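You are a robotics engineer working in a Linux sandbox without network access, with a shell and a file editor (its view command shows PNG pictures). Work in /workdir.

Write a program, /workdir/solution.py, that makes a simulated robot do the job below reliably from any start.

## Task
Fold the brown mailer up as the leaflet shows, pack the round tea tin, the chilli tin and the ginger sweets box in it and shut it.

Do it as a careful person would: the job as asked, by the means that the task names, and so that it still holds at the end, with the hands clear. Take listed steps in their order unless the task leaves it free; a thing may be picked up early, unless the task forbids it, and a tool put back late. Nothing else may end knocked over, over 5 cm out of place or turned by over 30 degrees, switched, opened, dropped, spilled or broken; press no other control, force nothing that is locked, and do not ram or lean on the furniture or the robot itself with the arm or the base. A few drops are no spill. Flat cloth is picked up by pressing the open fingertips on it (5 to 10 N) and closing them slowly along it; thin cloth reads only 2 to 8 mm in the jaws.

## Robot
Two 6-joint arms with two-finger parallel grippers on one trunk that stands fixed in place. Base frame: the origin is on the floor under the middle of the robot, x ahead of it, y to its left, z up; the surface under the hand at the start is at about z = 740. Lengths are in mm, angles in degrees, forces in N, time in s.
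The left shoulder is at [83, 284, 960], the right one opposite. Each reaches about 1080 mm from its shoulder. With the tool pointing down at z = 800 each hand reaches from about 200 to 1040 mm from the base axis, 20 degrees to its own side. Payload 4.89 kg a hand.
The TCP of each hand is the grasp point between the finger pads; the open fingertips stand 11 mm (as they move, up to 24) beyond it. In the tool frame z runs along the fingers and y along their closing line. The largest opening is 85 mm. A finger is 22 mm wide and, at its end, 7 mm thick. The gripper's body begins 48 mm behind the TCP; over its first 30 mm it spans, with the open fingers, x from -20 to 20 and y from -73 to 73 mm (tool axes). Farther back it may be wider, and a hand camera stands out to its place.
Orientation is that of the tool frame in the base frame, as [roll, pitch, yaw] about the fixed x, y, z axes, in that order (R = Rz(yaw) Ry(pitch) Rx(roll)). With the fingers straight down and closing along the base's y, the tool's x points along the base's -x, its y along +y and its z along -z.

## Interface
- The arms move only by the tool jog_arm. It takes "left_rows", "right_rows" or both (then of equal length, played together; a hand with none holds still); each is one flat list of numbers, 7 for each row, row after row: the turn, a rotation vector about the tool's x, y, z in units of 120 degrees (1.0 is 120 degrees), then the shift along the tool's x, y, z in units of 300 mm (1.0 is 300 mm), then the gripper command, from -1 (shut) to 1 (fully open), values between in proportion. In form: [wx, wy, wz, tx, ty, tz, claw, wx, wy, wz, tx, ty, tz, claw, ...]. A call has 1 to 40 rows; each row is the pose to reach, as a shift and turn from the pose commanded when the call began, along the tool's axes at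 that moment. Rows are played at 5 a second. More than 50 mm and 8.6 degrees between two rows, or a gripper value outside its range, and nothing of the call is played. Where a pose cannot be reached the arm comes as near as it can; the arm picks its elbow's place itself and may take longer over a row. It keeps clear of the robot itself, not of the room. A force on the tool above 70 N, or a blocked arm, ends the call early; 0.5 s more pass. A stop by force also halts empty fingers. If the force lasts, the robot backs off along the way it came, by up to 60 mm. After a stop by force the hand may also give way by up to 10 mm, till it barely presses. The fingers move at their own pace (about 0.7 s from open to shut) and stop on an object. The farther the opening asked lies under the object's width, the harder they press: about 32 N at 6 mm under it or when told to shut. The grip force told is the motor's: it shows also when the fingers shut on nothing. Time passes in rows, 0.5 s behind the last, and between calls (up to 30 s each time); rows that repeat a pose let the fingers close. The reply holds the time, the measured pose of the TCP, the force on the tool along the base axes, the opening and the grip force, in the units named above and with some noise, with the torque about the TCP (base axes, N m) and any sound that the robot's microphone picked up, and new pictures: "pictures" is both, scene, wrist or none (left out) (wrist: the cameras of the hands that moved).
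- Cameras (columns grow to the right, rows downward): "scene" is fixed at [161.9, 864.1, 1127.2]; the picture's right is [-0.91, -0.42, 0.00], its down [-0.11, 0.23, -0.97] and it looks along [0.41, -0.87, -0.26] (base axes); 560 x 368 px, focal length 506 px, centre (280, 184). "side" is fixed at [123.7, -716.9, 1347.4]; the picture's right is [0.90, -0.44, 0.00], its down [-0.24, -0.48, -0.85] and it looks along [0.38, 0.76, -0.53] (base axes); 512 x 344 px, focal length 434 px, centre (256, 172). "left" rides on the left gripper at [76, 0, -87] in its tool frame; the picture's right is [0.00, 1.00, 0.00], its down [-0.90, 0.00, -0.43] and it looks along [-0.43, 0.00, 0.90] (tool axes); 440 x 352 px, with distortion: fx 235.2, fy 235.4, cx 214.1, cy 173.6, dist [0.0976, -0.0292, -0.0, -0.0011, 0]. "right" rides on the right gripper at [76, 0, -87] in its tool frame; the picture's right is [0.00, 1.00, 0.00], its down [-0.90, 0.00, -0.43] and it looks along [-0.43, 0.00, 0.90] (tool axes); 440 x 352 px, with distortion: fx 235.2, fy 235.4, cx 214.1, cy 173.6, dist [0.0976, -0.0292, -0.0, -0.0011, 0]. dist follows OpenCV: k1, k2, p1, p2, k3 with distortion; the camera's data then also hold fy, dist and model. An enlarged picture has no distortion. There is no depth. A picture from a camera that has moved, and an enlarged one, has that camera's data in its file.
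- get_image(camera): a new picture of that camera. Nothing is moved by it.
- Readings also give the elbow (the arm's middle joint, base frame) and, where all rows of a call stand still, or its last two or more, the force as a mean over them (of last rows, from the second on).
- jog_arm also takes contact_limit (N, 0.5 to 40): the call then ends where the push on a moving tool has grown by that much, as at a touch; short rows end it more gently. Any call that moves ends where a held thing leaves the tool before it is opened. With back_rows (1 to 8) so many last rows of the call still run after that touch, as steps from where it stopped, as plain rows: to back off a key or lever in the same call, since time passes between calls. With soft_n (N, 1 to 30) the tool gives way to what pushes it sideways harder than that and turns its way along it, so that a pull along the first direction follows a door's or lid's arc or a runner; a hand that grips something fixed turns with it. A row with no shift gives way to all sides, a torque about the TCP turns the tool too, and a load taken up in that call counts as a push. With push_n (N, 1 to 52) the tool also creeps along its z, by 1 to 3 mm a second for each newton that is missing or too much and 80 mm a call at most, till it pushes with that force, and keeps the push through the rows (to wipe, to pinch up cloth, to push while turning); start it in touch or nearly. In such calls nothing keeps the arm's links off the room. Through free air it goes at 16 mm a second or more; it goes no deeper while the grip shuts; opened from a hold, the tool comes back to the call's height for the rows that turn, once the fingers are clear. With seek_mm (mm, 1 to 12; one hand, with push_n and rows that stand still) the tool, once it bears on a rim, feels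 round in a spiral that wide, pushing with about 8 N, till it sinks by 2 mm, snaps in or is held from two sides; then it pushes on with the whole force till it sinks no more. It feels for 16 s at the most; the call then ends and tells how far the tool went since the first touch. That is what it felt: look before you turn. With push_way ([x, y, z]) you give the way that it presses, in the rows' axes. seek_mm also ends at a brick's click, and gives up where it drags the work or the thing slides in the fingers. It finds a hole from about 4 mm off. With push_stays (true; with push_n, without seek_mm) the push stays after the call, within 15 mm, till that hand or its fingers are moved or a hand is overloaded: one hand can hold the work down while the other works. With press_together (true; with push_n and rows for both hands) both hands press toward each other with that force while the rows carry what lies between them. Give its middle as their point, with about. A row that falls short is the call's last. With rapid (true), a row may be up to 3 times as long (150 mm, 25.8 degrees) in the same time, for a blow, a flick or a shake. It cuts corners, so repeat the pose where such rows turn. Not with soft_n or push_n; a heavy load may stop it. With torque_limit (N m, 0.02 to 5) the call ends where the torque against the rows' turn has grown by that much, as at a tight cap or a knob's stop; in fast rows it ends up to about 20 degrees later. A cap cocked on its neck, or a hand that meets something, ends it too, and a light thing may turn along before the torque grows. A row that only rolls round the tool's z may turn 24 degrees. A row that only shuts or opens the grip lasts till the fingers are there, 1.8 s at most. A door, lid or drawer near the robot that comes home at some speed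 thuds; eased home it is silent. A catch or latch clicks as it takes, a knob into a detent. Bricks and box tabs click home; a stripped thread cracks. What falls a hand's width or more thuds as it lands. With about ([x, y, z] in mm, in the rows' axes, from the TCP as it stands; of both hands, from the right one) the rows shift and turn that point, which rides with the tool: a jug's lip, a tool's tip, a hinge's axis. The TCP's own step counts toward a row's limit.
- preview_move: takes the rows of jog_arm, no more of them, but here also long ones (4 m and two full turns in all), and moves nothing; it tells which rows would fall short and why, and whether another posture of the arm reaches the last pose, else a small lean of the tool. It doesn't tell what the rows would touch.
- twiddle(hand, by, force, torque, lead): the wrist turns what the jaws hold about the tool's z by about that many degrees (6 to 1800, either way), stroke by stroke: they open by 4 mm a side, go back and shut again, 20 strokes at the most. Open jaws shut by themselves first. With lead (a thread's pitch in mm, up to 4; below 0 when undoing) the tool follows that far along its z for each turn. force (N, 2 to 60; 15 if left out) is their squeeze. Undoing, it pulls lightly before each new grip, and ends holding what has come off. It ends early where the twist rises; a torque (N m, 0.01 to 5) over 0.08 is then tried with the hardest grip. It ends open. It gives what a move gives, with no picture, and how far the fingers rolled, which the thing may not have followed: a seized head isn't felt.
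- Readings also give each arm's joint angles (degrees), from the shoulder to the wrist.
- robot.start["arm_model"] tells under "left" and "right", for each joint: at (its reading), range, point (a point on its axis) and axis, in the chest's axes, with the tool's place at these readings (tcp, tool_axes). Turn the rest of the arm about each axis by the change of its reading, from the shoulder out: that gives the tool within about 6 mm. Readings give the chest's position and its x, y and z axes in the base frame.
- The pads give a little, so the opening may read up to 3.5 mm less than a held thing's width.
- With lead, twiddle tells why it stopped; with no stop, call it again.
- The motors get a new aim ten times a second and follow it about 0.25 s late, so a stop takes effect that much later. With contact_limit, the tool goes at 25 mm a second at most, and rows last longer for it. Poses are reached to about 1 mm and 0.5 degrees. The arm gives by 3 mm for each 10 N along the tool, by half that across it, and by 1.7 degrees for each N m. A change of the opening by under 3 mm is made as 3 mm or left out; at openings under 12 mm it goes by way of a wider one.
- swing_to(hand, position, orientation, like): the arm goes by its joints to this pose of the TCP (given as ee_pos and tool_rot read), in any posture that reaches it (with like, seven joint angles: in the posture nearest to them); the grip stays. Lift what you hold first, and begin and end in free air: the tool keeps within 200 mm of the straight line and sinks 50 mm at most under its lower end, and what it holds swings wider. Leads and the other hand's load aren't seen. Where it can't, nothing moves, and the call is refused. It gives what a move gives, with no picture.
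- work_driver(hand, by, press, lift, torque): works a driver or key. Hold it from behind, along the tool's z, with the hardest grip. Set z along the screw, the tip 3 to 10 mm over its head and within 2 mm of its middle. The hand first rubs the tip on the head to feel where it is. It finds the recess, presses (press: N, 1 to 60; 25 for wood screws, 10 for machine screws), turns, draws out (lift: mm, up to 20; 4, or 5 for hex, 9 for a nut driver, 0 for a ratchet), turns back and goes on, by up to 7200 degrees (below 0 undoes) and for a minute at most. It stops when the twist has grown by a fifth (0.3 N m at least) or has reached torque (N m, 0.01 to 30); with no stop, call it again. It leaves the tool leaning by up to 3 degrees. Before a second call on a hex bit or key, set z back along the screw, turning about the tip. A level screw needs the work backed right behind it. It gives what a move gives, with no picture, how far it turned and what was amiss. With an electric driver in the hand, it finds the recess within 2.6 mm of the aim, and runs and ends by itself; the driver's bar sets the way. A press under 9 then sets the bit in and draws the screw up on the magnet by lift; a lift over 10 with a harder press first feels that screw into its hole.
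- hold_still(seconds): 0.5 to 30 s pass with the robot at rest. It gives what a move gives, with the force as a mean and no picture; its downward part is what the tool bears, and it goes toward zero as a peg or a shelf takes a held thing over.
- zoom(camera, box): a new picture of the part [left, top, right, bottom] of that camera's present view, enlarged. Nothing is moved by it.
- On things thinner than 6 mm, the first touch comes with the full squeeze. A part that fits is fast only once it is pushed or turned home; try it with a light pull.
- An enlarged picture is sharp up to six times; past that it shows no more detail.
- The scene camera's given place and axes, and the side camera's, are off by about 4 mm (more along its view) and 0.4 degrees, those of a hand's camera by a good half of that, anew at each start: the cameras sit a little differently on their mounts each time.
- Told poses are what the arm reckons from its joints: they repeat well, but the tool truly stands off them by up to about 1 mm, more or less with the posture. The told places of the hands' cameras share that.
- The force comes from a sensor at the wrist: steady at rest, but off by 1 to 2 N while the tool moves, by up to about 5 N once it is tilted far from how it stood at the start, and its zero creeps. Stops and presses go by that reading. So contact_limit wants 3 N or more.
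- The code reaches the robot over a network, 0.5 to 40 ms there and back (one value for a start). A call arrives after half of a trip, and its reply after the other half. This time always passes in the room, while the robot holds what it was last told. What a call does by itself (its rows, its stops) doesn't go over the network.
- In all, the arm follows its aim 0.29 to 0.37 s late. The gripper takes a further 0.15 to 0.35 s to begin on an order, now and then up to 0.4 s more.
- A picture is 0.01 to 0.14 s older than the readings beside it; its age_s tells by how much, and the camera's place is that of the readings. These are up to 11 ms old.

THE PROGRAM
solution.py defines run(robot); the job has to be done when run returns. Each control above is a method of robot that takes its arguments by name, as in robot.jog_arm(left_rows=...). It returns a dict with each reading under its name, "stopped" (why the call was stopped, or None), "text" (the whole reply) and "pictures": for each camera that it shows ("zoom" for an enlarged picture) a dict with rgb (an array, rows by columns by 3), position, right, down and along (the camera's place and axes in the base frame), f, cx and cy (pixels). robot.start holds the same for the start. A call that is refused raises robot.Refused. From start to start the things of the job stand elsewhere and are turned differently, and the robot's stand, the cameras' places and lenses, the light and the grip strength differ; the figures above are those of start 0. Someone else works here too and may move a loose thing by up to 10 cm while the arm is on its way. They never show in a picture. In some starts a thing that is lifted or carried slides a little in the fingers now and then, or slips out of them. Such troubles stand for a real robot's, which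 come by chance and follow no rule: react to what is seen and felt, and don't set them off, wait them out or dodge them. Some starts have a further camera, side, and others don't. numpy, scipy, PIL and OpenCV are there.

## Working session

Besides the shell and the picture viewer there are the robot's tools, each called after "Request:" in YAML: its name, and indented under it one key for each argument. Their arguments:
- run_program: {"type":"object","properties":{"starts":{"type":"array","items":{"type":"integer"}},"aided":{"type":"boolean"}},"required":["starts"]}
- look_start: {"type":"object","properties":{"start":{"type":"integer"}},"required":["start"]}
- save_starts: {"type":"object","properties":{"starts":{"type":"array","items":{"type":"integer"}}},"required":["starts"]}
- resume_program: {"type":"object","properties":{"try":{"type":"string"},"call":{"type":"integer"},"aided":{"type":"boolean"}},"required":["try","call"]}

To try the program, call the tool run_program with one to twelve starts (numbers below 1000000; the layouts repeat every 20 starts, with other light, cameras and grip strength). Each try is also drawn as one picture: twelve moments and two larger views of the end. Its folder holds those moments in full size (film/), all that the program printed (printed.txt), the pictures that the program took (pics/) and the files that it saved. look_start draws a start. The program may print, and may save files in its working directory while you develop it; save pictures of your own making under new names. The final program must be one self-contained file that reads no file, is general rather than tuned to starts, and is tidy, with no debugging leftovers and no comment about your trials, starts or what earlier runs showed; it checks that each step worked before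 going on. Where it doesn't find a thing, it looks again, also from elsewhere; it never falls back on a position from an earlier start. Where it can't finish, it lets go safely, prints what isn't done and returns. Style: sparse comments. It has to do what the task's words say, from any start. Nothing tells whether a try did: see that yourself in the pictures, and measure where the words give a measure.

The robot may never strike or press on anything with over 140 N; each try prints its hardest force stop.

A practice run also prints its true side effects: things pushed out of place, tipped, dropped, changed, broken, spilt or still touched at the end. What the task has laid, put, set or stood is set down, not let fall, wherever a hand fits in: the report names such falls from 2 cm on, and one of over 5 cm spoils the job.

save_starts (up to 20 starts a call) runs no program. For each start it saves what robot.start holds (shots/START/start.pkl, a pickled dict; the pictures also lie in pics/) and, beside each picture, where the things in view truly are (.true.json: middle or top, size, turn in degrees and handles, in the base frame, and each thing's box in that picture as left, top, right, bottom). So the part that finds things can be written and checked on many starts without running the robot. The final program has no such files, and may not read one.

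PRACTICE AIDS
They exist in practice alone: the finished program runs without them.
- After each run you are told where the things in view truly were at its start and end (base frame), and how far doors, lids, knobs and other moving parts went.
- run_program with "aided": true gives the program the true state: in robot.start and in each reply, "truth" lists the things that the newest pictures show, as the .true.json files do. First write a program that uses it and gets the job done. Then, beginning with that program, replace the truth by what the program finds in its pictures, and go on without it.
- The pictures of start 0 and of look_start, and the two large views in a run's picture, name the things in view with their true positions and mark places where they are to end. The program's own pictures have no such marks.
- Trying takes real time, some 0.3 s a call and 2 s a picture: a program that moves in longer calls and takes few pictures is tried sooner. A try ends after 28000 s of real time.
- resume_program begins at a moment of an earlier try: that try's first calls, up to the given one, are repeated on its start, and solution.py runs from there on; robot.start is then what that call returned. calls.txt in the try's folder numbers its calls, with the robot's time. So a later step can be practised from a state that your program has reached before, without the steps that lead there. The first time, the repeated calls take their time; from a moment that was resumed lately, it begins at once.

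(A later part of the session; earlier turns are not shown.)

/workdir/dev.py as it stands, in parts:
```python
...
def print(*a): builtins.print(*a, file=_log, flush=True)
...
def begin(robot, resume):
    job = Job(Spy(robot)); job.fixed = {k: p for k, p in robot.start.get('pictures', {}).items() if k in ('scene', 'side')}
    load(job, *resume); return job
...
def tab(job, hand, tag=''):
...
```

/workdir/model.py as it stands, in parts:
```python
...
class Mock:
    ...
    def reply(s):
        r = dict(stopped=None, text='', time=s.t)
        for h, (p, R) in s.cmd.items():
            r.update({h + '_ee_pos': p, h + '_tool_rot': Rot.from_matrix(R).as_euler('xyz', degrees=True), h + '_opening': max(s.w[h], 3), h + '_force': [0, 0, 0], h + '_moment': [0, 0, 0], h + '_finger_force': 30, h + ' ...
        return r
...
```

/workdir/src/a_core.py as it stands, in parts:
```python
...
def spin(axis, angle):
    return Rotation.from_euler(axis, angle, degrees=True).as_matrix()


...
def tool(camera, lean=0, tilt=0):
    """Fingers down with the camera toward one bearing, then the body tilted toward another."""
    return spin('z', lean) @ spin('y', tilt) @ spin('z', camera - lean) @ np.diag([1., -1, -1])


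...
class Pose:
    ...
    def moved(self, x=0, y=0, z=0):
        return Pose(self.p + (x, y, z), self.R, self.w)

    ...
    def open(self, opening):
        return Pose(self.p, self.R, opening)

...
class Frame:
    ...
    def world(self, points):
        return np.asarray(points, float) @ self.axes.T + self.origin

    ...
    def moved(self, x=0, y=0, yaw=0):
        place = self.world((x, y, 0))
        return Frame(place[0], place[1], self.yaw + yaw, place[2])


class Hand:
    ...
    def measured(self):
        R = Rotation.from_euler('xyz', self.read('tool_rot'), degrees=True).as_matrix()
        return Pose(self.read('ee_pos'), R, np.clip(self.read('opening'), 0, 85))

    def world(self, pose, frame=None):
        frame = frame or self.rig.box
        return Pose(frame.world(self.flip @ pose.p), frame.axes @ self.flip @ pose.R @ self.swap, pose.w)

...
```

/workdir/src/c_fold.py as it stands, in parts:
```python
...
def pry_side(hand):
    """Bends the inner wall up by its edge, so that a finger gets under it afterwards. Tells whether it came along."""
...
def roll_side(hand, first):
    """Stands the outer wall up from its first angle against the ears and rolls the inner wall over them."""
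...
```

Request:
run_program:
  starts: [128,133,134,135,136,137]
  aided: true

```text
start 128: the program ran to its end; ended at 832 s after 322 calls; force stops 0; side effects: none; picture: runs/080_start128/film.png
truly, at the start (base frame, mm): brown mailer middle [316.0, -231.0, 741.0], turned -103.0 degrees; round tea tin middle [334.0, 36.0, 751.0], turned -126.0 degrees; brown mailer inside top [320.0, -232.0, 743.0], turned -103.0 degrees; chilli tin middle [407.0, 133.0, 752.0], turned 17.0 degrees; ginger sweets box middle [527.0, -31.0, 750.0], turned 49.0 degrees; tea towel middle [444.0, -679.0, 760.0], its own corners [[447.0, -674.0, 741.0], [365.0, -577.0, 744.0], [507.0, -637.0, 741.0], [431.0, -838.0, 741.0]], 27% lying open; brown mailer right lid wing middle [455.0, -365.0, 741.0], turned to 0.0 degrees (shut 90.0, open 0.0); brown mailer tuck flap middle [553.0, -287.0, 741.0], turned to -0.0 degrees (shut 90.0, open 0.0); brown mailer left inner wall middle [358.0, -52.0, 741.0], turned to 0.0 degrees (shut 90.0, open 0.0); brown mailer left lid wing middle [500.0, -173.0, 741.0], turned to 0.0 degrees (shut 90.0, open 0.0); brown mailer left back ear middle [421.0, -144.0, 741.0], turned to 0.0 degrees (shut 90.0, open 0.0); brown mailer left wall top middle [350.0, -84.0, 741.0], turned to 0.0 degrees (shut 90.0, open 0.0); brown mailer right back ear middle [371.0, -355.0, 741.0], turned to 0.0 degrees (shut 90.0, open 0.0); brown mailer lid middle [477.0, -269.0, 741.0], turned to -0.0 degrees (shut 90.0, open 0.0); brown mailer left outer wall middle [343.0, -116.0, 741.0], turned to -0.0 degrees (shut 90.0, open 0.0); mailer leaflet middle [753.0, -210.0, 873.0], turned -94.0 degrees
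truly, at the end (base frame, mm): brown mailer middle [473.0, -139.0, 741.0], turned -90.0 degrees; round tea tin middle [497.0, -179.0, 754.0], turned -126.0 degrees; brown mailer inside top [477.0, -139.0, 743.0], turned -90.0 degrees; chilli tin middle [450.0, -180.0, 755.0], turned 16.0 degrees; ginger sweets box middle [473.0, -116.0, 753.0], turned 0.0 degrees; brown mailer right wall top middle [473.0, -225.0, 801.0], turned to 87.4 degrees (shut 90.0, open 0.0); brown mailer left wall top middle [473.0, -54.0, 801.0], turned to 88.2 degrees (shut 90.0, open 0.0); brown mailer right outer wall middle [473.0, -228.0, 771.0], turned to 89.5 degrees (shut 90.0, open 0.0); brown mailer left outer wall middle [473.0, -51.0, 771.0], turned to 89.5 degrees (shut 90.0, open 0.0); brown mailer right lid wing middle [473.0, -215.0, 778.0], turned to 92.6 degrees (shut 90.0, open 0.0); brown mailer left lid wing middle [473.0, -64.0, 778.0], turned to 94.0 degrees (shut 90.0, open 0.0); brown mailer right front ear middle [442.0, -224.0, 770.0], turned to 89.5 degrees (shut 90.0, open 0.0); brown mailer left front ear middle [443.0, -54.0, 770.0], turned to 89.5 degrees (shut 90.0, open 0.0); brown mailer right inner wall middle [473.0, -221.0, 772.0], turned to 91.9 degrees (shut 90.0, open 0.0); brown mailer left inner wall middle [473.0, -58.0, 772.0], turned to 91.1 degrees (shut 90.0, open 0.0); brown mailer right back ear middle [503.0, -224.0, 769.0], turned to 89.5 degrees (shut 90.0, open 0.0)
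truly, parts that move: brown mailer right lid wing turns from 90 (shut) to 0 (open) degrees: 0 at the start, 0 to 155.9 on the way, 92.6 at the end; brown mailer tuck flap turns from 90 (shut) to 0 (open) degrees: -0 at the start, -0.2 to 110.1 on the way, 89.7 at the end; brown mailer left inner wall turns from 90 (shut) to 0 (open) degrees: 0 at the start, 0 to 108.5 on the way, 91.1 at the end; brown mailer left lid wing turns from 90 (shut) to 0 (open) degrees: 0 at the start, 0 to 157.6 on the way, 94 at the end; brown mailer left back ear turns from 90 (shut) to 0 (open) degrees: 0 at the start, -19.9 to 148.9 on the way, 89.5 at the end; brown mailer left wall top turns from 90 (shut) to 0 (open) degrees: 0 at the start, -0.9 to 97.6 on the way, 88.2 at the end; brown mailer right back ear turns from 90 (shut) to 0 (open) degrees: 0 at the start, -8.4 to 149.5 on the way, 89.5 at the end; brown mailer lid turns from 90 (shut) to 0 (open) degrees: -0 at the start, -2.1 to 89.9 on the way, 89.9 at the end

start 133: the program ran to its end; ended at 805 s after 306 calls; force stops 0; side effects: none; picture: runs/080_start133/film.png
truly, at the start (base frame, mm): brown mailer middle [376.0, -200.0, 741.0], turned -89.0 degrees; round tea tin middle [404.0, 88.0, 751.0], turned -116.0 degrees; brown mailer inside top [380.0, -200.0, 743.0], turned -89.0 degrees; chilli tin middle [437.0, 187.0, 752.0], turned -86.0 degrees; ginger sweets box middle [561.0, 76.0, 750.0], turned 78.0 degrees; mailer leaflet middle [835.0, -177.0, 873.0], turned -91.0 degrees; brown mailer right lid wing middle [544.0, -295.0, 741.0], turned to 0.0 degrees (shut 90.0, open 0.0); brown mailer tuck flap middle [620.0, -195.0, 741.0], turned to -0.0 degrees (shut 90.0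, open 0.0); brown mailer lid middle [542.0, -196.0, 741.0], turned to -0.0 degrees (shut 90.0, open 0.0); brown mailer right back ear middle [461.0, -307.0, 741.0], turned to 0.0 degrees (shut 90.0, open 0.0); brown mailer left lid wing middle [540.0, -98.0, 741.0], turned to 0.0 degrees (shut 90.0, open 0.0); brown mailer back wall middle [460.0, -198.0, 741.0], turned to -0.0 degrees (shut 90.0, open 0.0); brown mailer left back ear middle [456.0, -89.0, 741.0], turned to 0.0 degrees (shut 90.0, open 0.0); brown mailer left inner wall middle [373.0, -17.0, 741.0], turned to 0.0 degrees (shut 90.0, open 0.0); brown mailer right outer wall middle [379.0, -318.0, 741.0], turned to -0.0 degrees (shut 90.0, open 0.0); brown mailer right wall top middle [379.0, -350.0, 741.0], turned to 0.0 degrees (shut 90.0, open 0.0)
truly, at the end (base frame, mm): brown mailer middle [482.0, -140.0, 741.0], turned -90.0 degrees; round tea tin middle [504.0, -180.0, 754.0], turned -116.0 degrees; brown mailer inside top [486.0, -140.0, 743.0], turned -90.0 degrees; chilli tin middle [459.0, -181.0, 755.0], turned -85.0 degrees; ginger sweets box middle [482.0, -117.0, 753.0], turned 0.0 degrees; brown mailer right wall top middle [482.0, -226.0, 801.0], turned to 88.6 degrees (shut 90.0, open 0.0); brown mailer left wall top middle [483.0, -55.0, 801.0], turned to 85.3 degrees (shut 90.0, open 0.0); brown mailer right outer wall middle [482.0, -229.0, 771.0], turned to 89.5 degrees (shut 90.0, open 0.0); brown mailer left outer wall middle [483.0, -52.0, 771.0], turned to 89.5 degrees (shut 90.0, open 0.0); brown mailer right lid wing middle [482.0, -216.0, 779.0], turned to 93.4 degrees (shut 90.0, open 0.0); brown mailer left lid wing middle [483.0, -65.0, 779.0], turned to 94.7 degrees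 (shut 90.0, open 0.0); brown mailer right front ear middle [451.0, -225.0, 770.0], turned to 89.5 degrees (shut 90.0, open 0.0); brown mailer left front ear middle [452.0, -55.0, 770.0], turned to 89.5 degrees (shut 90.0, open 0.0); brown mailer left inner wall middle [483.0, -59.0, 772.0], turned to 93.9 degrees (shut 90.0, open 0.0); brown mailer right inner wall middle [482.0, -222.0, 772.0], turned to 90.7 degrees (shut 90.0, open 0.0); brown mailer right back ear middle [512.0, -226.0, 769.0], turned to 89.5 degrees (shut 90.0, open 0.0)
truly, parts that move: brown mailer right lid wing turns from 90 (shut) to 0 (open) degrees: 0 at the start, 0 to 157.6 on the way, 93.4 at the end; brown mailer tuck flap turns from 90 (shut) to 0 (open) degrees: -0 at the start, -0.1 to 108.9 on the way, 90.5 at the end; brown mailer lid turns from 90 (shut) to 0 (open) degrees: -0 at the start, -1.8 to 89.1 on the way, 89.1 at the end; brown mailer right back ear turns from 90 (shut) to 0 (open) degrees: 0 at the start, -8.4 to 149.4 on the way, 89.5 at the end; brown mailer left lid wing turns from 90 (shut) to 0 (open) degrees: 0 at the start, 0 to 159.4 on the way, 94.7 at the end; brown mailer back wall turns from 90 (shut) to 0 (open) degrees: -0 at the start, -0.1 to 144.9 on the way, 91.1 at the end; brown mailer left back ear turns from 90 (shut) to 0 (open) degrees: 0 at the start, -20.1 to 147.3 on the way, 89.5 at the end; brown mailer left inner wall turns from 90 (shut) to 0 (open) degrees: 0 at the start, 0 to 107.3 on the way, 93.9 at the end

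start 134: the program ran to its end; ended at 819 s after 319 calls; force stops 0; side effects: none; picture: runs/080_start134/film.png
truly, at the start (base frame, mm): brown mailer middle [385.0, -303.0, 741.0], turned -76.0 degrees; round tea tin middle [401.0, -33.0, 751.0], turned -84.0 degrees; brown mailer inside top [389.0, -302.0, 743.0], turned -76.0 degrees; chilli tin middle [486.0, 104.0, 752.0], turned -35.0 degrees; ginger sweets box middle [550.0, 13.0, 750.0], turned -147.0 degrees; brown mailer right lid wing middle [570.0, -358.0, 741.0], turned to 0.0 degrees (shut 90.0, open 0.0); brown mailer right back ear middle [491.0, -388.0, 741.0], turned to 0.0 degrees (shut 90.0, open 0.0); mailer leaflet middle [798.0, -389.0, 873.0], turned -98.0 degrees; brown mailer right inner wall middle [430.0, -481.0, 741.0], turned to 0.0 degrees (shut 90.0, open 0.0); brown mailer right wall top middle [422.0, -449.0, 741.0], turned to 0.0 degrees (shut 90.0, open 0.0); brown mailer right outer wall middle [414.0, -418.0, 741.0], turned to -0.0 degrees (shut 90.0, open 0.0); brown mailer lid middle [545.0, -262.0, 741.0], turned to -0.0 degrees (shut 90.0, open 0.0); brown mailer back wall middle [466.0, -283.0, 741.0], turned to -0.0 degrees (shut 90.0, open 0.0); brown mailer tuck flap middle [621.0, -243.0, 741.0], turned to -0.0 degrees (shut 90.0, open 0.0); brown mailer right front ear middle [332.0, -429.0, 741.0], turned to -0.0 degrees (shut 90.0, open 0.0); tea towel middle [494.0, -729.0, 760.0], its own corners [[497.0, -724.0, 741.0], [415.0, -627.0, 744.0], [557.0, -687.0, 741.0], [481.0, -888.0, 741.0]], 27% lying open
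truly, at the end (base frame, mm): brown mailer middle [482.0, -139.0, 741.0], turned -90.0 degrees; round tea tin middle [505.0, -180.0, 754.0], turned -80.0 degrees; brown mailer inside top [486.0, -139.0, 743.0], turned -90.0 degrees; chilli tin middle [457.0, -181.0, 755.0], turned -32.0 degrees; ginger sweets box middle [482.0, -118.0, 753.0], turned 180.0 degrees; brown mailer left wall top middle [482.0, -54.0, 801.0], turned to 85.0 degrees (shut 90.0, open 0.0); brown mailer right wall top middle [481.0, -224.0, 801.0], turned to 86.4 degrees (shut 90.0, open 0.0); brown mailer left outer wall middle [482.0, -51.0, 771.0], turned to 89.5 degrees (shut 90.0, open 0.0); brown mailer right outer wall middle [481.0, -228.0, 771.0], turned to 89.5 degrees (shut 90.0, open 0.0); brown mailer left front ear middle [452.0, -54.0, 770.0], turned to 89.5 degrees (shut 90.0, open 0.0); brown mailer left inner wall middle [482.0, -58.0, 772.0], turned to 94.2 degrees (shut 90.0, open 0.0); brown mailer left lid wing middle [483.0, -64.0, 777.0], turned to 94.6 degrees (shut 90.0, open 0.0); brown mailer right front ear middle [451.0, -224.0, 770.0], turned to 89.5 degrees (shut 90.0, open 0.0); brown mailer right inner wall middle [481.0, -221.0, 772.0], turned to 92.9 degrees (shut 90.0, open 0.0); brown mailer right lid wing middle [482.0, -214.0, 777.0], turned to 94.6 degrees (shut 90.0, open 0.0); brown mailer left back ear middle [512.0, -54.0, 769.0], turned to 89.5 degrees (shut 90.0, open 0.0)
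truly, parts that move: brown mailer right lid wing turns from 90 (shut) to 0 (open) degrees: 0 at the start, 0 to 159 on the way, 94.6 at the end; brown mailer right back ear turns from 90 (shut) to 0 (open) degrees: 0 at the start, -7.1 to 145 on the way, 89.5 at the end; brown mailer right inner wall turns from 90 (shut) to 0 (open) degrees: 0 at the start, -0.1 to 109.2 on the way, 92.9 at the end; brown mailer right wall top turns from 90 (shut) to 0 (open) degrees: 0 at the start, 0 to 97.4 on the way, 86.4 at the end; brown mailer right outer wall turns from 90 (shut) to 0 (open) degrees: -0 at the start, -0.1 to 90.4 on the way, 89.5 at the end; brown mailer lid turns from 90 (shut) to 0 (open) degrees: -0 at the start, -1.5 to 90.6 on the way, 90.6 at the end; brown mailer back wall turns from 90 (shut) to 0 (open) degrees: -0 at the start, -0.1 to 144.2 on the way, 91.1 at the end; brown mailer tuck flap turns from 90 (shut) to 0 (open) degrees: -0 at the start, -0 to 108.8 on the way, 89 at the end

start 135: the program ran to its end; ended at 113 s after 69 calls; force stops 0; side effects: none; picture: runs/080_start135/film.png
truly, at the start (base frame, mm): brown mailer middle [317.0, -225.0, 741.0], turned -82.0 degrees; round tea tin middle [337.0, 92.0, 751.0], turned -54.0 degrees; brown mailer inside top [321.0, -224.0, 743.0], turned -82.0 degrees; chilli tin middle [462.0, 132.0, 752.0], turned 132.0 degrees; ginger sweets box middle [520.0, 28.0, 750.0], turned -44.0 degrees; mailer leaflet middle [736.0, -210.0, 873.0], turned -80.0 degrees; brown mailer right lid wing middle [495.0, -299.0, 741.0], turned to 0.0 degrees (shut 90.0, open 0.0); brown mailer right back ear middle [414.0, -321.0, 741.0], turned to 0.0 degrees (shut 90.0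, open 0.0); brown mailer tuck flap middle [558.0, -190.0, 741.0], turned to -0.0 degrees (shut 90.0, open 0.0); tea towel middle [444.0, -679.0, 760.0], its own corners [[447.0, -674.0, 741.0], [365.0, -577.0, 744.0], [507.0, -637.0, 741.0], [431.0, -838.0, 741.0]], 27% lying open; brown mailer lid middle [480.0, -201.0, 741.0], turned to -0.0 degrees (shut 90.0, open 0.0); brown mailer right inner wall middle [343.0, -406.0, 741.0], turned to 0.0 degrees (shut 90.0, open 0.0); brown mailer right wall top middle [338.0, -374.0, 741.0], turned to 0.0 degrees (shut 90.0, open 0.0); brown mailer right outer wall middle [334.0, -342.0, 741.0], turned to -0.0 degrees (shut 90.0, open 0.0); brown mailer left lid wing middle [467.0, -104.0, 741.0], turned to 0.0 degrees (shut 90.0, open 0.0); brown mailer back wall middle [399.0, -213.0, 741.0], turned to -0.0 degrees (shut 90.0, open 0.0)
truly, at the end (base frame, mm): brown mailer middle [317.0, -213.0, 741.0], turned -83.0 degrees; round tea tin middle [360.0, 190.0, 751.0], turned -54.0 degrees; brown mailer inside top [321.0, -213.0, 743.0], turned -83.0 degrees; chilli tin middle [440.0, 190.0, 752.0], turned 132.0 degrees; ginger sweets box middle [590.0, 119.0, 750.0], turned 0.0 degrees; brown mailer right inner wall middle [340.0, -395.0, 742.0], turned to -0.0 degrees (shut 90.0, open 0.0); brown mailer right wall top middle [336.0, -363.0, 742.0], turned to -0.0 degrees (shut 90.0, open 0.0); brown mailer right outer wall middle [332.0, -330.0, 742.0], turned to 0.0 degrees (shut 90.0, open 0.0); brown mailer right front ear middle [249.0, -331.0, 742.0], turned to 0.0 degrees (shut 90.0, open 0.0); brown mailer right back ear middle [412.0, -311.0, 742.0], turned to 0.0 degrees (shut 90.0, open 0.0); brown mailer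 right lid wing middle [494.0, -291.0, 742.0], turned to 0.0 degrees (shut 90.0, open 0.0); brown mailer front wall middle [234.0, -224.0, 742.0], turned to 0.0 degrees (shut 90.0, open 0.0); brown mailer back wall middle [400.0, -203.0, 741.0], turned to -0.0 degrees (shut 90.0, open 0.0); tea towel middle [444.0, -679.0, 760.0], its own corners [[447.0, -674.0, 741.0], [365.0, -577.0, 744.0], [507.0, -637.0, 741.0], [431.0, -838.0, 741.0]], 27% lying open; brown mailer lid middle [481.0, -193.0, 742.0], turned to 0.0 degrees (shut 90.0, open 0.0); brown mailer tuck flap middle [559.0, -183.0, 742.0], turned to -0.0 degrees (shut 90.0, open 0.0)
truly, parts that move: brown mailer right lid wing turns from 90 (shut) to 0 (open) degrees: 0 at the start, 0 to 0 on the way, 0 at the end; brown mailer right back ear turns from 90 (shut) to 0 (open) degrees: 0 at the start, 0 to 0 on the way, 0 at the end; brown mailer tuck flap turns from 90 (shut) to 0 (open) degrees: -0 at the start, -0 to -0 on the way, -0 at the end; brown mailer lid turns from 90 (shut) to 0 (open) degrees: -0 at the start, -0 to -0 on the way, 0 at the end; brown mailer right inner wall turns from 90 (shut) to 0 (open) degrees: 0 at the start, 0 to 0 on the way, -0 at the end; brown mailer right wall top turns from 90 (shut) to 0 (open) degrees: 0 at the start, 0 to 0 on the way, -0 at the end; brown mailer right outer wall turns from 90 (shut) to 0 (open) degrees: -0 at the start, -0 to -0 on the way, 0 at the end; brown mailer left lid wing turns from 90 (shut) to 0 (open) degrees: 0 at the start, 0 to 0 on the way, 0 at the end

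start 136: the program ran to its end; ended at 740 s after 293 calls; force stops 0; side effects: parcel right side is still touched; parcel right inner is still touched; picture: runs/080_start136/film.png
truly, at the start (base frame, mm): brown mailer middle [359.0, -289.0, 741.0], turned -71.0 degrees; round tea tin middle [299.0, -29.0, 751.0], turned 169.0 degrees; brown mailer inside top [362.0, -288.0, 743.0], turned -71.0 degrees; chilli tin middle [398.0, 8.0, 752.0], turned -73.0 degrees; ginger sweets box middle [502.0, -30.0, 750.0], turned 119.0 degrees; brown mailer right inner wall middle [417.0, -463.0, 741.0], turned to 0.0 degrees (shut 90.0, open 0.0); brown mailer right wall top middle [407.0, -432.0, 741.0], turned to 0.0 degrees (shut 90.0, open 0.0); brown mailer right outer wall middle [396.0, -401.0, 741.0], turned to -0.0 degrees (shut 90.0, open 0.0); brown mailer right back ear middle [471.0, -366.0, 741.0], turned to 0.0 degrees (shut 90.0, open 0.0); brown mailer right front ear middle [315.0, -418.0, 741.0], turned to -0.0 degrees (shut 90.0, open 0.0); brown mailer left lid wing middle [485.0, -143.0, 741.0], turned to 0.0 degrees (shut 90.0, open 0.0); brown mailer right lid wing middle [547.0, -330.0, 741.0], turned to 0.0 degrees (shut 90.0, open 0.0); brown mailer tuck flap middle [590.0, -212.0, 741.0], turned to -0.0 degrees (shut 90.0, open 0.0); brown mailer left back ear middle [402.0, -160.0, 741.0], turned to 0.0 degrees (shut 90.0, open 0.0); tea towel middle [444.0, -729.0, 760.0], its own corners [[447.0, -724.0, 741.0], [365.0, -627.0, 744.0], [507.0, -687.0, 741.0], [431.0, -888.0, 741.0]], 27% lying open; mailer leaflet middle [750.0, -261.0, 873.0], turned -96.0 degrees
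truly, at the end (base frame, mm): brown mailer middle [477.0, -144.0, 742.0], turned -86.0 degrees; round tea tin middle [449.0, 181.0, 751.0], turned 169.0 degrees; brown mailer inside top [481.0, -144.0, 743.0], turned -86.0 degrees; chilli tin middle [369.0, 170.0, 752.0], turned -73.0 degrees; ginger sweets box middle [640.0, 100.0, 750.0], turned 180.0 degrees; brown mailer right wall top middle [482.0, -229.0, 801.0], turned to 87.8 degrees (shut 90.0, open 0.0); brown mailer right front ear middle [451.0, -231.0, 770.0], turned to 89.5 degrees (shut 90.0, open 0.0); brown mailer right inner wall middle [482.0, -226.0, 772.0], turned to 92.7 degrees (shut 90.0, open 0.0); brown mailer right outer wall middle [482.0, -232.0, 772.0], turned to 89.9 degrees (shut 90.0, open 0.0); brown mailer left inner wall middle [470.0, -33.0, 803.0], turned to 73.2 degrees (shut 90.0, open 0.0); brown mailer left lid wing middle [527.0, -42.0, 853.0], turned to 0.4 degrees (shut 90.0, open 0.0); brown mailer right back ear middle [513.0, -227.0, 770.0], turned to 89.5 degrees (shut 90.0, open 0.0); brown mailer left wall top middle [469.0, -10.0, 783.0], turned to 31.5 degrees (shut 90.0, open 0.0); brown mailer left front ear middle [441.0, -61.0, 770.0], turned to 89.5 degrees (shut 90.0, open 0.0); brown mailer left back ear middle [502.0, -57.0, 770.0], turned to 90.1 degrees (shut 90.0, open 0.0); brown mailer front wall middle [423.0, -147.0, 771.0], turned to 89.0 degrees (shut 90.0, open 0.0)
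truly, parts that move: brown mailer right inner wall turns from 90 (shut) to 0 (open) degrees: 0 at the start, 0 to 110.9 on the way, 92.7 at the end; brown mailer right wall top turns from 90 (shut) to 0 (open) degrees: 0 at the start, 0 to 98.8 on the way, 87.8 at the end; brown mailer right outer wall turns from 90 (shut) to 0 (open) degrees: -0 at the start, -0.1 to 90.4 on the way, 89.9 at the end; brown mailer right back ear turns from 90 (shut) to 0 (open) degrees: 0 at the start, -8.2 to 150.6 on the way, 89.5 at the end; brown mailer right front ear turns from 90 (shut) to 0 (open) degrees: -0 at the start, -21.7 to 153.5 on the way, 89.5 at the end; brown mailer left lid wing turns from 90 (shut) to 0 (open) degrees: 0 at the start, 0 to 0.7 on the way, 0.4 at the end; brown mailer right lid wing turns from 90 (shut) to 0 (open) degrees: 0 at the start, 0 to 0.1 on the way, 0 at the end; brown mailer tuck flap turns from 90 (shut) to 0 (open) degrees: -0 at the start, -0 to 0.1 on the way, 0.1 at the end

start 137: the program ran to its end; ended at 805 s after 314 calls; force stops 0; side effects: none; picture: runs/080_start137/film.png
truly, at the start (base frame, mm): brown mailer middle [456.0, -196.0, 741.0], turned -85.0 degrees; round tea tin middle [409.0, 78.0, 751.0], turned 160.0 degrees; brown mailer inside top [460.0, -195.0, 743.0], turned -85.0 degrees; chilli tin middle [546.0, 160.0, 752.0], turned -80.0 degrees; ginger sweets box middle [585.0, 35.0, 750.0], turned -95.0 degrees; brown mailer left inner wall middle [441.0, -13.0, 741.0], turned to 0.0 degrees (shut 90.0, open 0.0); brown mailer right lid wing middle [629.0, -280.0, 741.0], turned to 0.0 degrees (shut 90.0, open 0.0); brown mailer left wall top middle [443.0, -45.0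, 741.0], turned to 0.0 degrees (shut 90.0, open 0.0); brown mailer right back ear middle [546.0, -297.0, 741.0], turned to 0.0 degrees (shut 90.0, open 0.0); mailer leaflet middle [878.0, -271.0, 873.0], turned -88.0 degrees; brown mailer lid middle [620.0, -182.0, 741.0], turned to -0.0 degrees (shut 90.0, open 0.0); brown mailer left back ear middle [528.0, -81.0, 741.0], turned to 0.0 degrees (shut 90.0, open 0.0); brown mailer tuck flap middle [698.0, -176.0, 741.0], turned to -0.0 degrees (shut 90.0, open 0.0); brown mailer back wall middle [539.0, -189.0, 741.0], turned to -0.0 degrees (shut 90.0, open 0.0); brown mailer left outer wall middle [446.0, -78.0, 741.0], turned to -0.0 degrees (shut 90.0, open 0.0); brown mailer left lid wing middle [613.0, -84.0, 741.0], turned to 0.0 degrees (shut 90.0, open 0.0)
truly, at the end (base frame, mm): brown mailer middle [482.0, -138.0, 741.0], turned -90.0 degrees; round tea tin middle [503.0, -180.0, 754.0], turned 158.0 degrees; brown mailer inside top [486.0, -138.0, 743.0], turned -90.0 degrees; chilli tin middle [457.0, -181.0, 755.0], turned -81.0 degrees; ginger sweets box middle [480.0, -117.0, 753.0], turned -180.0 degrees; brown mailer left wall top middle [482.0, -53.0, 801.0], turned to 87.0 degrees (shut 90.0, open 0.0); brown mailer right wall top middle [482.0, -224.0, 801.0], turned to 88.5 degrees (shut 90.0, open 0.0); brown mailer left outer wall middle [482.0, -50.0, 771.0], turned to 89.5 degrees (shut 90.0, open 0.0); brown mailer right outer wall middle [482.0, -227.0, 771.0], turned to 89.5 degrees (shut 90.0, open 0.0); brown mailer left lid wing middle [482.0, -62.0, 778.0], turned to 92.6 degrees (shut 90.0, open 0.0); brown mailer left front ear middle [451.0, -53.0, 770.0], turned to 89.5 degrees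 (shut 90.0, open 0.0); brown mailer left inner wall middle [482.0, -57.0, 772.0], turned to 92.3 degrees (shut 90.0, open 0.0); brown mailer right lid wing middle [482.0, -214.0, 778.0], turned to 92.6 degrees (shut 90.0, open 0.0); brown mailer right front ear middle [451.0, -223.0, 770.0], turned to 89.5 degrees (shut 90.0, open 0.0); brown mailer right inner wall middle [482.0, -220.0, 772.0], turned to 90.8 degrees (shut 90.0, open 0.0); brown mailer left back ear middle [512.0, -53.0, 769.0], turned to 89.5 degrees (shut 90.0, open 0.0)
truly, parts that move: brown mailer left inner wall turns from 90 (shut) to 0 (open) degrees: 0 at the start, 0 to 110.2 on the way, 92.3 at the end; brown mailer right lid wing turns from 90 (shut) to 0 (open) degrees: 0 at the start, 0 to 157.1 on the way, 92.6 at the end; brown mailer left wall top turns from 90 (shut) to 0 (open) degrees: 0 at the start, -1 to 99.1 on the way, 87 at the end; brown mailer right back ear turns from 90 (shut) to 0 (open) degrees: 0 at the start, -6.8 to 147.4 on the way, 90 at the end; brown mailer lid turns from 90 (shut) to 0 (open) degrees: -0 at the start, -2.6 to 90.1 on the way, 90.1 at the end; brown mailer left back ear turns from 90 (shut) to 0 (open) degrees: 0 at the start, -17.9 to 151 on the way, 89.5 at the end; brown mailer tuck flap turns from 90 (shut) to 0 (open) degrees: -0 at the start, -0.2 to 107 on the way, 89.5 at the end; brown mailer back wall turns from 90 (shut) to 0 (open) degrees: -0 at the start, -0.1 to 144.1 on the way, 91.2 at the end
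```

```bash
cd /workdir; ./S 6; for r in runs/080*; do grep -h "  push " $r/log.txt | cut -c8- | tr '\n' ' '; echo; done; grep -h "fit (" runs/080*/log.txt | awk '{print $4}' | sort -n | uniq -c | awk '{printf "%s:%s ", $2, $1}'
```

```text
== 080_start128: 124 lines, last step -- end n=322 t=832
== 080_start133: 120 lines, last step -- end n=306 t=804
== 080_start134: 124 lines, last step -- end n=319 t=819
== 080_start135: 42 lines, last step -- stand_walls n=51 t=87
  [61] ["right hand out of reach, approached as far as the arm can: row 3 (row 3: the arm would meet the robot's body; short by 12.0 mm and 1.0 degrees)"]
  [62] ["right hand out of reach, approached as far as the arm can: row 1 (row 1: the arm would meet the robot's body; short by 12.0 mm and 1.0 degrees)"]
  [63] ["right hand out of reach, approached as far as the arm can: row 1 (row 1: the arm would meet the robot's body; short by 12.0 mm and 1.0 degrees)"]
  [64] ["right hand out of reach, approached as far as the arm can: row 1 (row 1: the arm would meet the robot's body; short by 12.0 mm and 1.0 degrees)"]
  [65] ["right hand out of reach, approached as far as the arm can: row 1 (row 1: the arm would meet the robot's body; short by 12.0 mm and 1.0 degrees)"]
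  [66] ["right hand out of reach, approached as far as the arm can: row 1 (row 1: the arm would meet the robot's body; short by 12.0 mm and 1.0 degrees)"]
  [67] ["right hand out of reach, approached as far as the arm can: row 1 (row 1: the arm would meet the robot's body; short by 12.0 mm and 1.0 degrees)"]
    raise Trouble(f'the {self.name} hand is blocked')
Trouble: the right hand is blocked
== 080_start136: 112 lines, last step -- roll_sides n=163 t=483
    raise Trouble(f'the {hand.name} wall did not click home')
Trouble: the left wall did not click home
== 080_start137: 121 lines, last step -- end n=314 t=806
 [1.3 1.0 -1.2]  [1.6 -1.2 -0.5]  [1.9 0.4 0.1]  [0.9 -0.9 -0.4]  [2.5 0.6 0.1]  [2.0 1.2 0.3] 
 [1.6 0.3 0.9]  [1.8 -0.2 0.1]  [1.5 0.4 0.1]  [1.5 -0.3 -0.2]  [2.9 1.5 0.4]  [2.7 1.9 0.9] 
 [1.2 1.1 -0.3]  [1.3 -0.5 -0.8]  [1.1 -0.1 0.3]  [1.2 -0.3 -0.6]  [2.2 1.8 1.1]  [2.4 1.3 0.7] 

 [1.0 0.7 -0.8]  [1.5 -0.6 -0.2]  [0.7 0.6 0.0]  [0.1 0.4 -0.1]  [0.6 1.0 0.1]  [1.9 -0.6 -0.4] 
 [1.6 0.9 0.7]  [1.9 -0.7 -0.3]  [0.4 0.8 0.0]  [1.0 0.4 -0.1]  [1.2 0.0 -0.4]  [2.7 1.6 -0.1]  [1.6 0.5 1.0] 
0.76:1 0.78:2 0.79:1 0.84:1 0.85:1 0.88:1 0.89:2 0.90:4 0.91:1 0.93:9 0.94:8 0.95:10 0.96:9 0.97:6 
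```

```bash
cd /workdir; ./L 080_start135 | sed -n '/-- stand_walls/,$p' | cut -c1-120 | head -8;  ./L 080_start135 | tail -3; ./L 080_start136 | sed -n '/-- fold_ears/,/Traceback/p' | grep -v -E "^\[.*(fold_ear|press|seat)" | cut -c1-150
```

```text
-- stand_walls n=51 t=87
   fit (316.3,-225.0,-81.9) share 0.93 
   locate moved [-0.7 -0.2] -0.4 box[0.1 0.7 -0.1 0.0]
   feel [0.0 0.0 -1.0] 4.3
  [61] ["right hand out of reach, approached as far as the arm can: row 3 (row 3: the arm would meet the robot's body; s
  [62] ["right hand out of reach, approached as far as the arm can: row 1 (row 1: the arm would meet the robot's body; s
  [63] ["right hand out of reach, approached as far as the arm can: row 1 (row 1: the arm would meet the robot's body; s
  [64] ["right hand out of reach, approached as far as the arm can: row 1 (row 1: the arm would meet the robot's body; s
[67] FAIL | l [387.6 123.5 229.6] F[-0.2 0.5 0.7] w0 | r [214.4 -2.1 2.2] F[1.2 -0.5 -0.1] w58
   <68 fail> box[-11.8 2.4 -1.1 0.0]
   <69 fail> 
-- fold_ears n=108 t=280
   push [1.0 0.7 -0.8]
   <118 fold_earl> back 78, Lback ear 92, Rback ear -8
   push [1.5 -0.6 -0.2]
   <126 fold_earl> front 83, Lfront ear 91
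   push [0.7 0.6 0.0]
   push [0.1 0.4 -0.1]
   push [0.6 1.0 0.1]
   <152 fold_earr> box[0.3 0.7 0.4 0.0], Rback ear 90
   push [1.9 -0.6 -0.4]
   <160 fold_earr> Rfront ear 92
[162] square_walls r | r [65.1 -90.1 90.2] F[-0.0 -0.2 -1.0] w0
   <163 square_wallsr> back 86, front 88
-- roll_sides n=163 t=483
   feel [0.0 0.0 -1.0] 4.1
   feel [-1.0 0.0 0.0] 7.3
[182] pry_side r -> True | r [199.4 0.7 41.4] F[0.3 0.1 0.1] w41
   <183 pry_sider> Rinner 6, Rtop 28
[185] roll_side r | r [75.0 -3.2 15.8] F[2.8 -0.1 4.1] w29
   <186 roll_sider> Rinner 57, Router 90, Rtop 99
[199] click_side r | r [85.0 -3.3 74.4] F[0.6 -0.4 -0.3] w30
   <200 click_sider> Rinner 109, Rtop 69
   <204 seat_sider> 
[206] roll_side r | r [75.0 -3.8 15.7] F[3.5 0.4 3.0] w28
   <207 roll_sider> Rinner 84, Rtop 72
  [214] ['heard: click, click']
[215] click_side r | r [84.4 -3.6 74.2] F[1.0 -0.5 -0.5] w30
   <216 click_sider> Rinner 99, Rtop 80
   <220 seat_sider> Rinner 91, Rtop 88
[221] clamp r | r [84.8 -21.8 38.8] F[1.2 -1.1 3.6] w10
   feel [0.0 0.0 -1.0] 4.3
   feel [-1.0 0.0 0.0] 9.0
[242] pry_side l -> True | l [198.5 -0.3 41.5] F[0.2 -0.4 0.1] w40
   <243 pry_sidel> box[-1.4 1.7 0.4 0.0], Linner 15, Ltop 7
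[245] roll_side l | l [74.9 -3.3 17.2] F[5.9 0.1 6.2] w28
   <246 roll_sidel> box[0.6 1.5 -0.6 0.0], Linner 135, Louter 90, Ltop 19
  [249] ['stopped in row 5 (left hand): the held thing left the tool; the commanded pose is now the measured one']
  [258] ['stopped in row 7 (left hand): the held thing left the tool; the commanded pose is now the measured one']
[261] click_side l | l [84.3 -3.9 76.2] F[0.0 -0.6 0.2] w30
   <262 click_sidel> box[-2.4 1.7 0.4 0.0], Lback ear 89, Linner 73, Louter 52, Ltop 30
  [265] ['stopped in row 2 (left hand): the held thing left the tool; the commanded pose is now the measured one']
   <267 seat_sidel> 
  [269] ['stopped in row 29 (left hand): the held thing left the tool; the commanded pose is now the measured one']
[270] roll_side l | l [75.4 -3.7 16.5] F[3.5 -1.1 3.3] w28
   <271 roll_sidel> box[0.6 1.5 -0.6 0.0], Linner 114, Louter 90, Ltop 41
  [272] ['stopped in row 4 (left hand): the held thing left the tool; the commanded pose is now the measured one']
[285] click_side l | l [84.4 -4.2 75.1] F[0.0 -0.1 0.3] w30
   <286 click_sidel> Linner 73, Louter 52, Ltop 32
  [289] ['stopped in row 2 (left hand): the held thing left the tool; the commanded pose is now the measured one']
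   <291 seat_sidel> 
Traceback (most recent call last):
```

```bash
cd /workdir; for r in runs/0[678]*; do o=$(grep -E "<[0-9]+ (pry_side|roll_side|click_side)[lr]>" $r/log.txt | sed -E 's/box\[[^]]*\],? ?//; s/ *<[0-9]+ (.)[a-z]*_side(.)> */\1\2:/; s/[LR](back|front) ear [0-9-]+,? ?//g; s/(back|front) [0-9]+,? ?//g; s/[LR]outer 90,? ?//; s/[LR]inner /i/; s/[LR]top /t/; s/[LR]outer /o/; s/, //g' | tr '\n' ' '); [ -n "$o" ] && echo "${r:5} $o"; done | cut -c1-170
```

```text
061_start16 pr:i6t29 rr:i56t98 cr:i100t79 pl:i23t6 rl:i58o89t98 
062_start16 pr:i4t27 rr:i56t98 cr:i97t82 pl:i7t24 rl:i54t99 cl:i98t81 
066_start100 pr:i6t27 rr:i54t98 cr:i98t81 pl:i6t26 rl:i56t99 cl:i98t81 
066_start101 pr:i6t26 rr:i55t98 cr:i97t82 pl:i6t26 rl:i55t99 cl:i97t82 
066_start103 pr:i8t26 rr:i56t99 cr:i99t80 pl:i22t6 rl:i56t99 cl:i98t81 
066_start108 pr:i4t29 rr:i54t99 cr:i97t82 pl:i5t27 rl:i54t99 cl:i98t82 
066_start111 pr:i5t28 rr:i54t98 cr:i57o70t58 cr:i-10o67t69 cr:i33o19t76 
070_start101 pr:i7t28 rr:i56t98 cr:i98t82 pl:i6t26 rl:i55t99 cl:i98t81 
070_start105 pr:i5t29 rr:i56t99 cr:i96t83 pl:i7t25 rl:i54t99 cl:i97t82 
070_start109 pr:i4t27 rr:i55t98 cr:i96t83 pl:i20t8 rl:i54t99 cl:i99t80 
070_start111 pr:i5t29 rr:i55t99 cr:i96t83 pl:i6t27 rl:i53t99 cl:i99t80Rinner 92 
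070_start112 pr:i6t28 rr:i56t98 cr:i96t83 pl:i4t27 rl:i54t99 cl:i94t85 
070_start115 pr:i7t28 rr:i58t99 cr:i96t83 pl:i6t26 rl:i55t99 cl:i98t82 
074_start104 pr:t29 rr:i55t99 cr:i94t85 pl:i6t26 rl:i53t99 cl:i95t84 
074_start106 pr:i4t26 rr:i56t98 cr:i97t83 pl:i4t28 rl:i54t99 cl:i99t80 
074_start107 pr:i5t26 rr:i56t99 cr:i98t82 pl:i6t26 rl:i55t99 cl:i96t83 
074_start110 pr:i5t26 rr:i58t98 cr:i96t83 pl:i19t13 rl:i57t99 cl:i98t82 
074_start113 pr:i4t27 rr:i56t98 cr:i96t83 pl:i6t27 rl:i56t99 cl:i95t84 
074_start114 pr:i6t26 rr:i56t98 cr:i96t84 pl:i5t27 rl:i55t99 cl:i98t81 
074_start117 pr:i6t28 rr:i55t98 cr:i99t81 pl:i4t27 rl:i56t99 cl:i99t80 
074_start118 pr:i8t26 rr:i56t99 cr:i96t83 pl:i4t27 rl:i54t99 cl:i95t84 
074_start119 pr:i7t27 rr:i55t99 cr:i98t81 pl: rl: cl: rl: cl: 
075_start119 pr:i6t25 rr:i56t98 cr:i96t83 pl:i28t6 
076_start101 pr:i5t26 rr:i56t99 cr:i96t83 pl:i5t27 rl:i55t99 cl:i97t82 
076_start102 pr:i7t28 rr:i56t99 cr:i95t84 pl:i6t26 rl:i54t99 cl:i100t80 
076_start103 pr:i5t26 rr:i58t98 cr:i96t84 pl:i21t9 rl:i56t99 cl:i99t80 
076_start107 pr:i6t26 rr:i56t99 cr:i96t83 pl:i6t26 rl:i55t99 cl:i98t82 
076_start118 pr:i7t28 rr:i56t98 cr:i95t84 pl:i4t27 rl:i54t99 cl:i98t81 
076_start119 pr:i6t26 rr:i56t99 cr:i96t83 pl:i6t24 rl:i56t99 cl:i98t81 
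077_start120 pr:i3t27 rr:i55t99 cr:i96t83 pl:i7t25 rl:i55t99 cl:i97t82 
077_start121 pr:i4t28 rr:i56t98 cr:i96t83 pl:i5t26 rl:i55t99 cl:i97t82 
077_start124 pr:i6t29 rr:i56t98 cr:i96t83 pl:i6t24 rl:i58o89t98 cl:i98t81 
077_start125 pr:i6t29 rr:i55t99 cr:i97t82 pl:i8t24 rl:i54t99 cl:i95t84 
077_start126 pr:i6t26 rr:i56t98 cr:i96t84 pl:i5t26 rl:i55t99 cl:i96t83 
077_start128 pr:t29 rr:i56t98 cr:i95t84 pl:i7t24 rl:i54t99 cl:i97t82 
077_start129 pr:i6t28 rr:i55t99 cr:i97t82 pl:i4t27 rl:i55t99 cl:i96t83 
077_start130 pr:i6t28 rr:i55t99 cr:i95t84 pl:i7t24 rl:i54t99 cl:i95t84 
077_start131 pr:i5t28 rr:i57t98 cr:i95t84 pl:i8t24 rl:i54t99 cl:i95t84 
077_start132 pr:i4t27 rr:i56t98 cr:i96t84 pl:i6t25 rl:i62t98 cl:i97t82 
080_start128 pr:i4t27 rr:i55t99 cr:i96t83 pl:i21t5 rl:i56t98 cl:i99t80 
080_start133 pr:i4t29 rr:i57t99 cr:i96t83 pl:i4t27 rl:i54t99 cl:i98t81 
080_start134 pr:i3t27 rr:i56t97 cr:i97t83 pl:i26t8 rl:i59t95 cl:i98t82 
080_start136 pr:i6t28 rr:i57t99 cr:i109t69 rr:i84t72 cr:i99t80 pl:i15t7 rl:i135t19 cl:i73o52t30 rl:i114t41 cl:i73o52t32 
080_start137 pr:i4t27 rr:i56t98 cr:i96t84 pl:i4t26 rl:i56t99 cl:i96t83 
```

```bash
cd /workdir; ./M 080_start136 3 1.0 243 246 262 267 271 286; grep -n "mark" dev.py | head -3; grep -E "^(22[0-9]|24[0-6]) " runs/080_start136/calls.txt | tr '\n' ';'
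```

```text
42:    pickle.dump(dict(n=job.robot.n, d={k: flat(v) for k, v in d.items()}, aim=[(h.aim.p, h.aim.R, h.aim.w) for h in (job.left, job.right)], goods=[flat(g.frame) for g in job.goods]), open('mark_%s.pkl' % tag, 'wb'))
45:    s = pickle.load(open(glob.glob('/workdir/runs/%s*/mark_%s.pkl' % (run, tag))[0], 'rb'))
220 603.9 s zoom;221 608.0 s jog_arm;222 611.0 s jog_arm;223 615.5 s jog_arm;224 616.7 s jog_arm;225 618.0 s jog_arm;226 619.3 s jog_arm;227 620.6 s jog_arm;228 621.9 s jog_arm;229 623.4 s jog_arm;240 641.0 s jog_arm;241 643.1 s jog_arm;242 645.0 s jog_arm;243 645.0 s zoom;244 653.1 s jog_arm;245 659.6 s jog_arm;246 659.6 s zoom;
```

View /workdir/v/m.png

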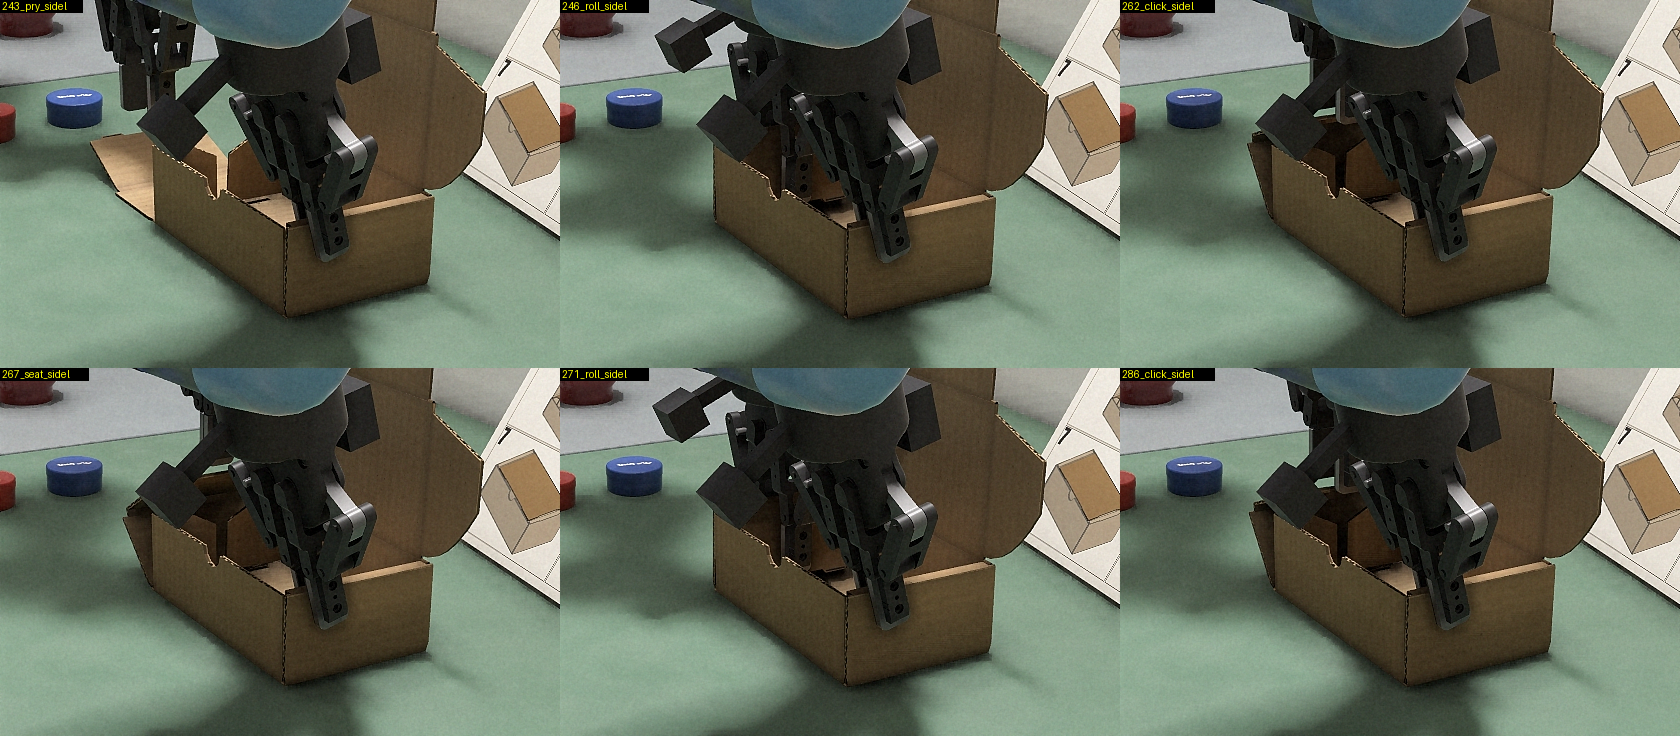

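```bash
cd /workdir; cat >> dev.py <<'E'
def sync(job, n, lw=0, rw=0):
    job.robot.n = n
    job.left.aim = job.left.measured().open(lw); job.right.aim = job.right.measured().open(rw)
def traced(job, hand, every=3):
    """splits every long go into pieces and prints the side's angles"""
    def go(path, frame=None, **k):
        path = path if isinstance(path, list) else [path]; r = None
        if len(path) < 6: return Hand.go(hand, path, frame, **k)
        for i in range(0, len(path), every):
            r = Hand.go(hand, path[i:i + every], frame, **k) or r
            if path[i:i + every][-1].tip()[0] < 200 and path[i:i + every][-1].tip()[2] > 5: tab(job, hand, str(i))
        return r
    hand.go = go
E
cat > exp.py <<'E'
def main(robot):
    job = begin(robot, ('080_start136', 'roll_sides')); sync(job, 222); job.box = job.box.moved(0.6); h = job.left
    job.right.aim = job.right.world(at((84.6, -22, 40), spin('x', 15) @ tool(FRONT), 0))
    print('grip', job.reply['right_finger_force'])
    traced(job, h, 7); pry_side(h); traced(job, h, 4); roll_side(h, 0)
E
```

```text
(no output)
```

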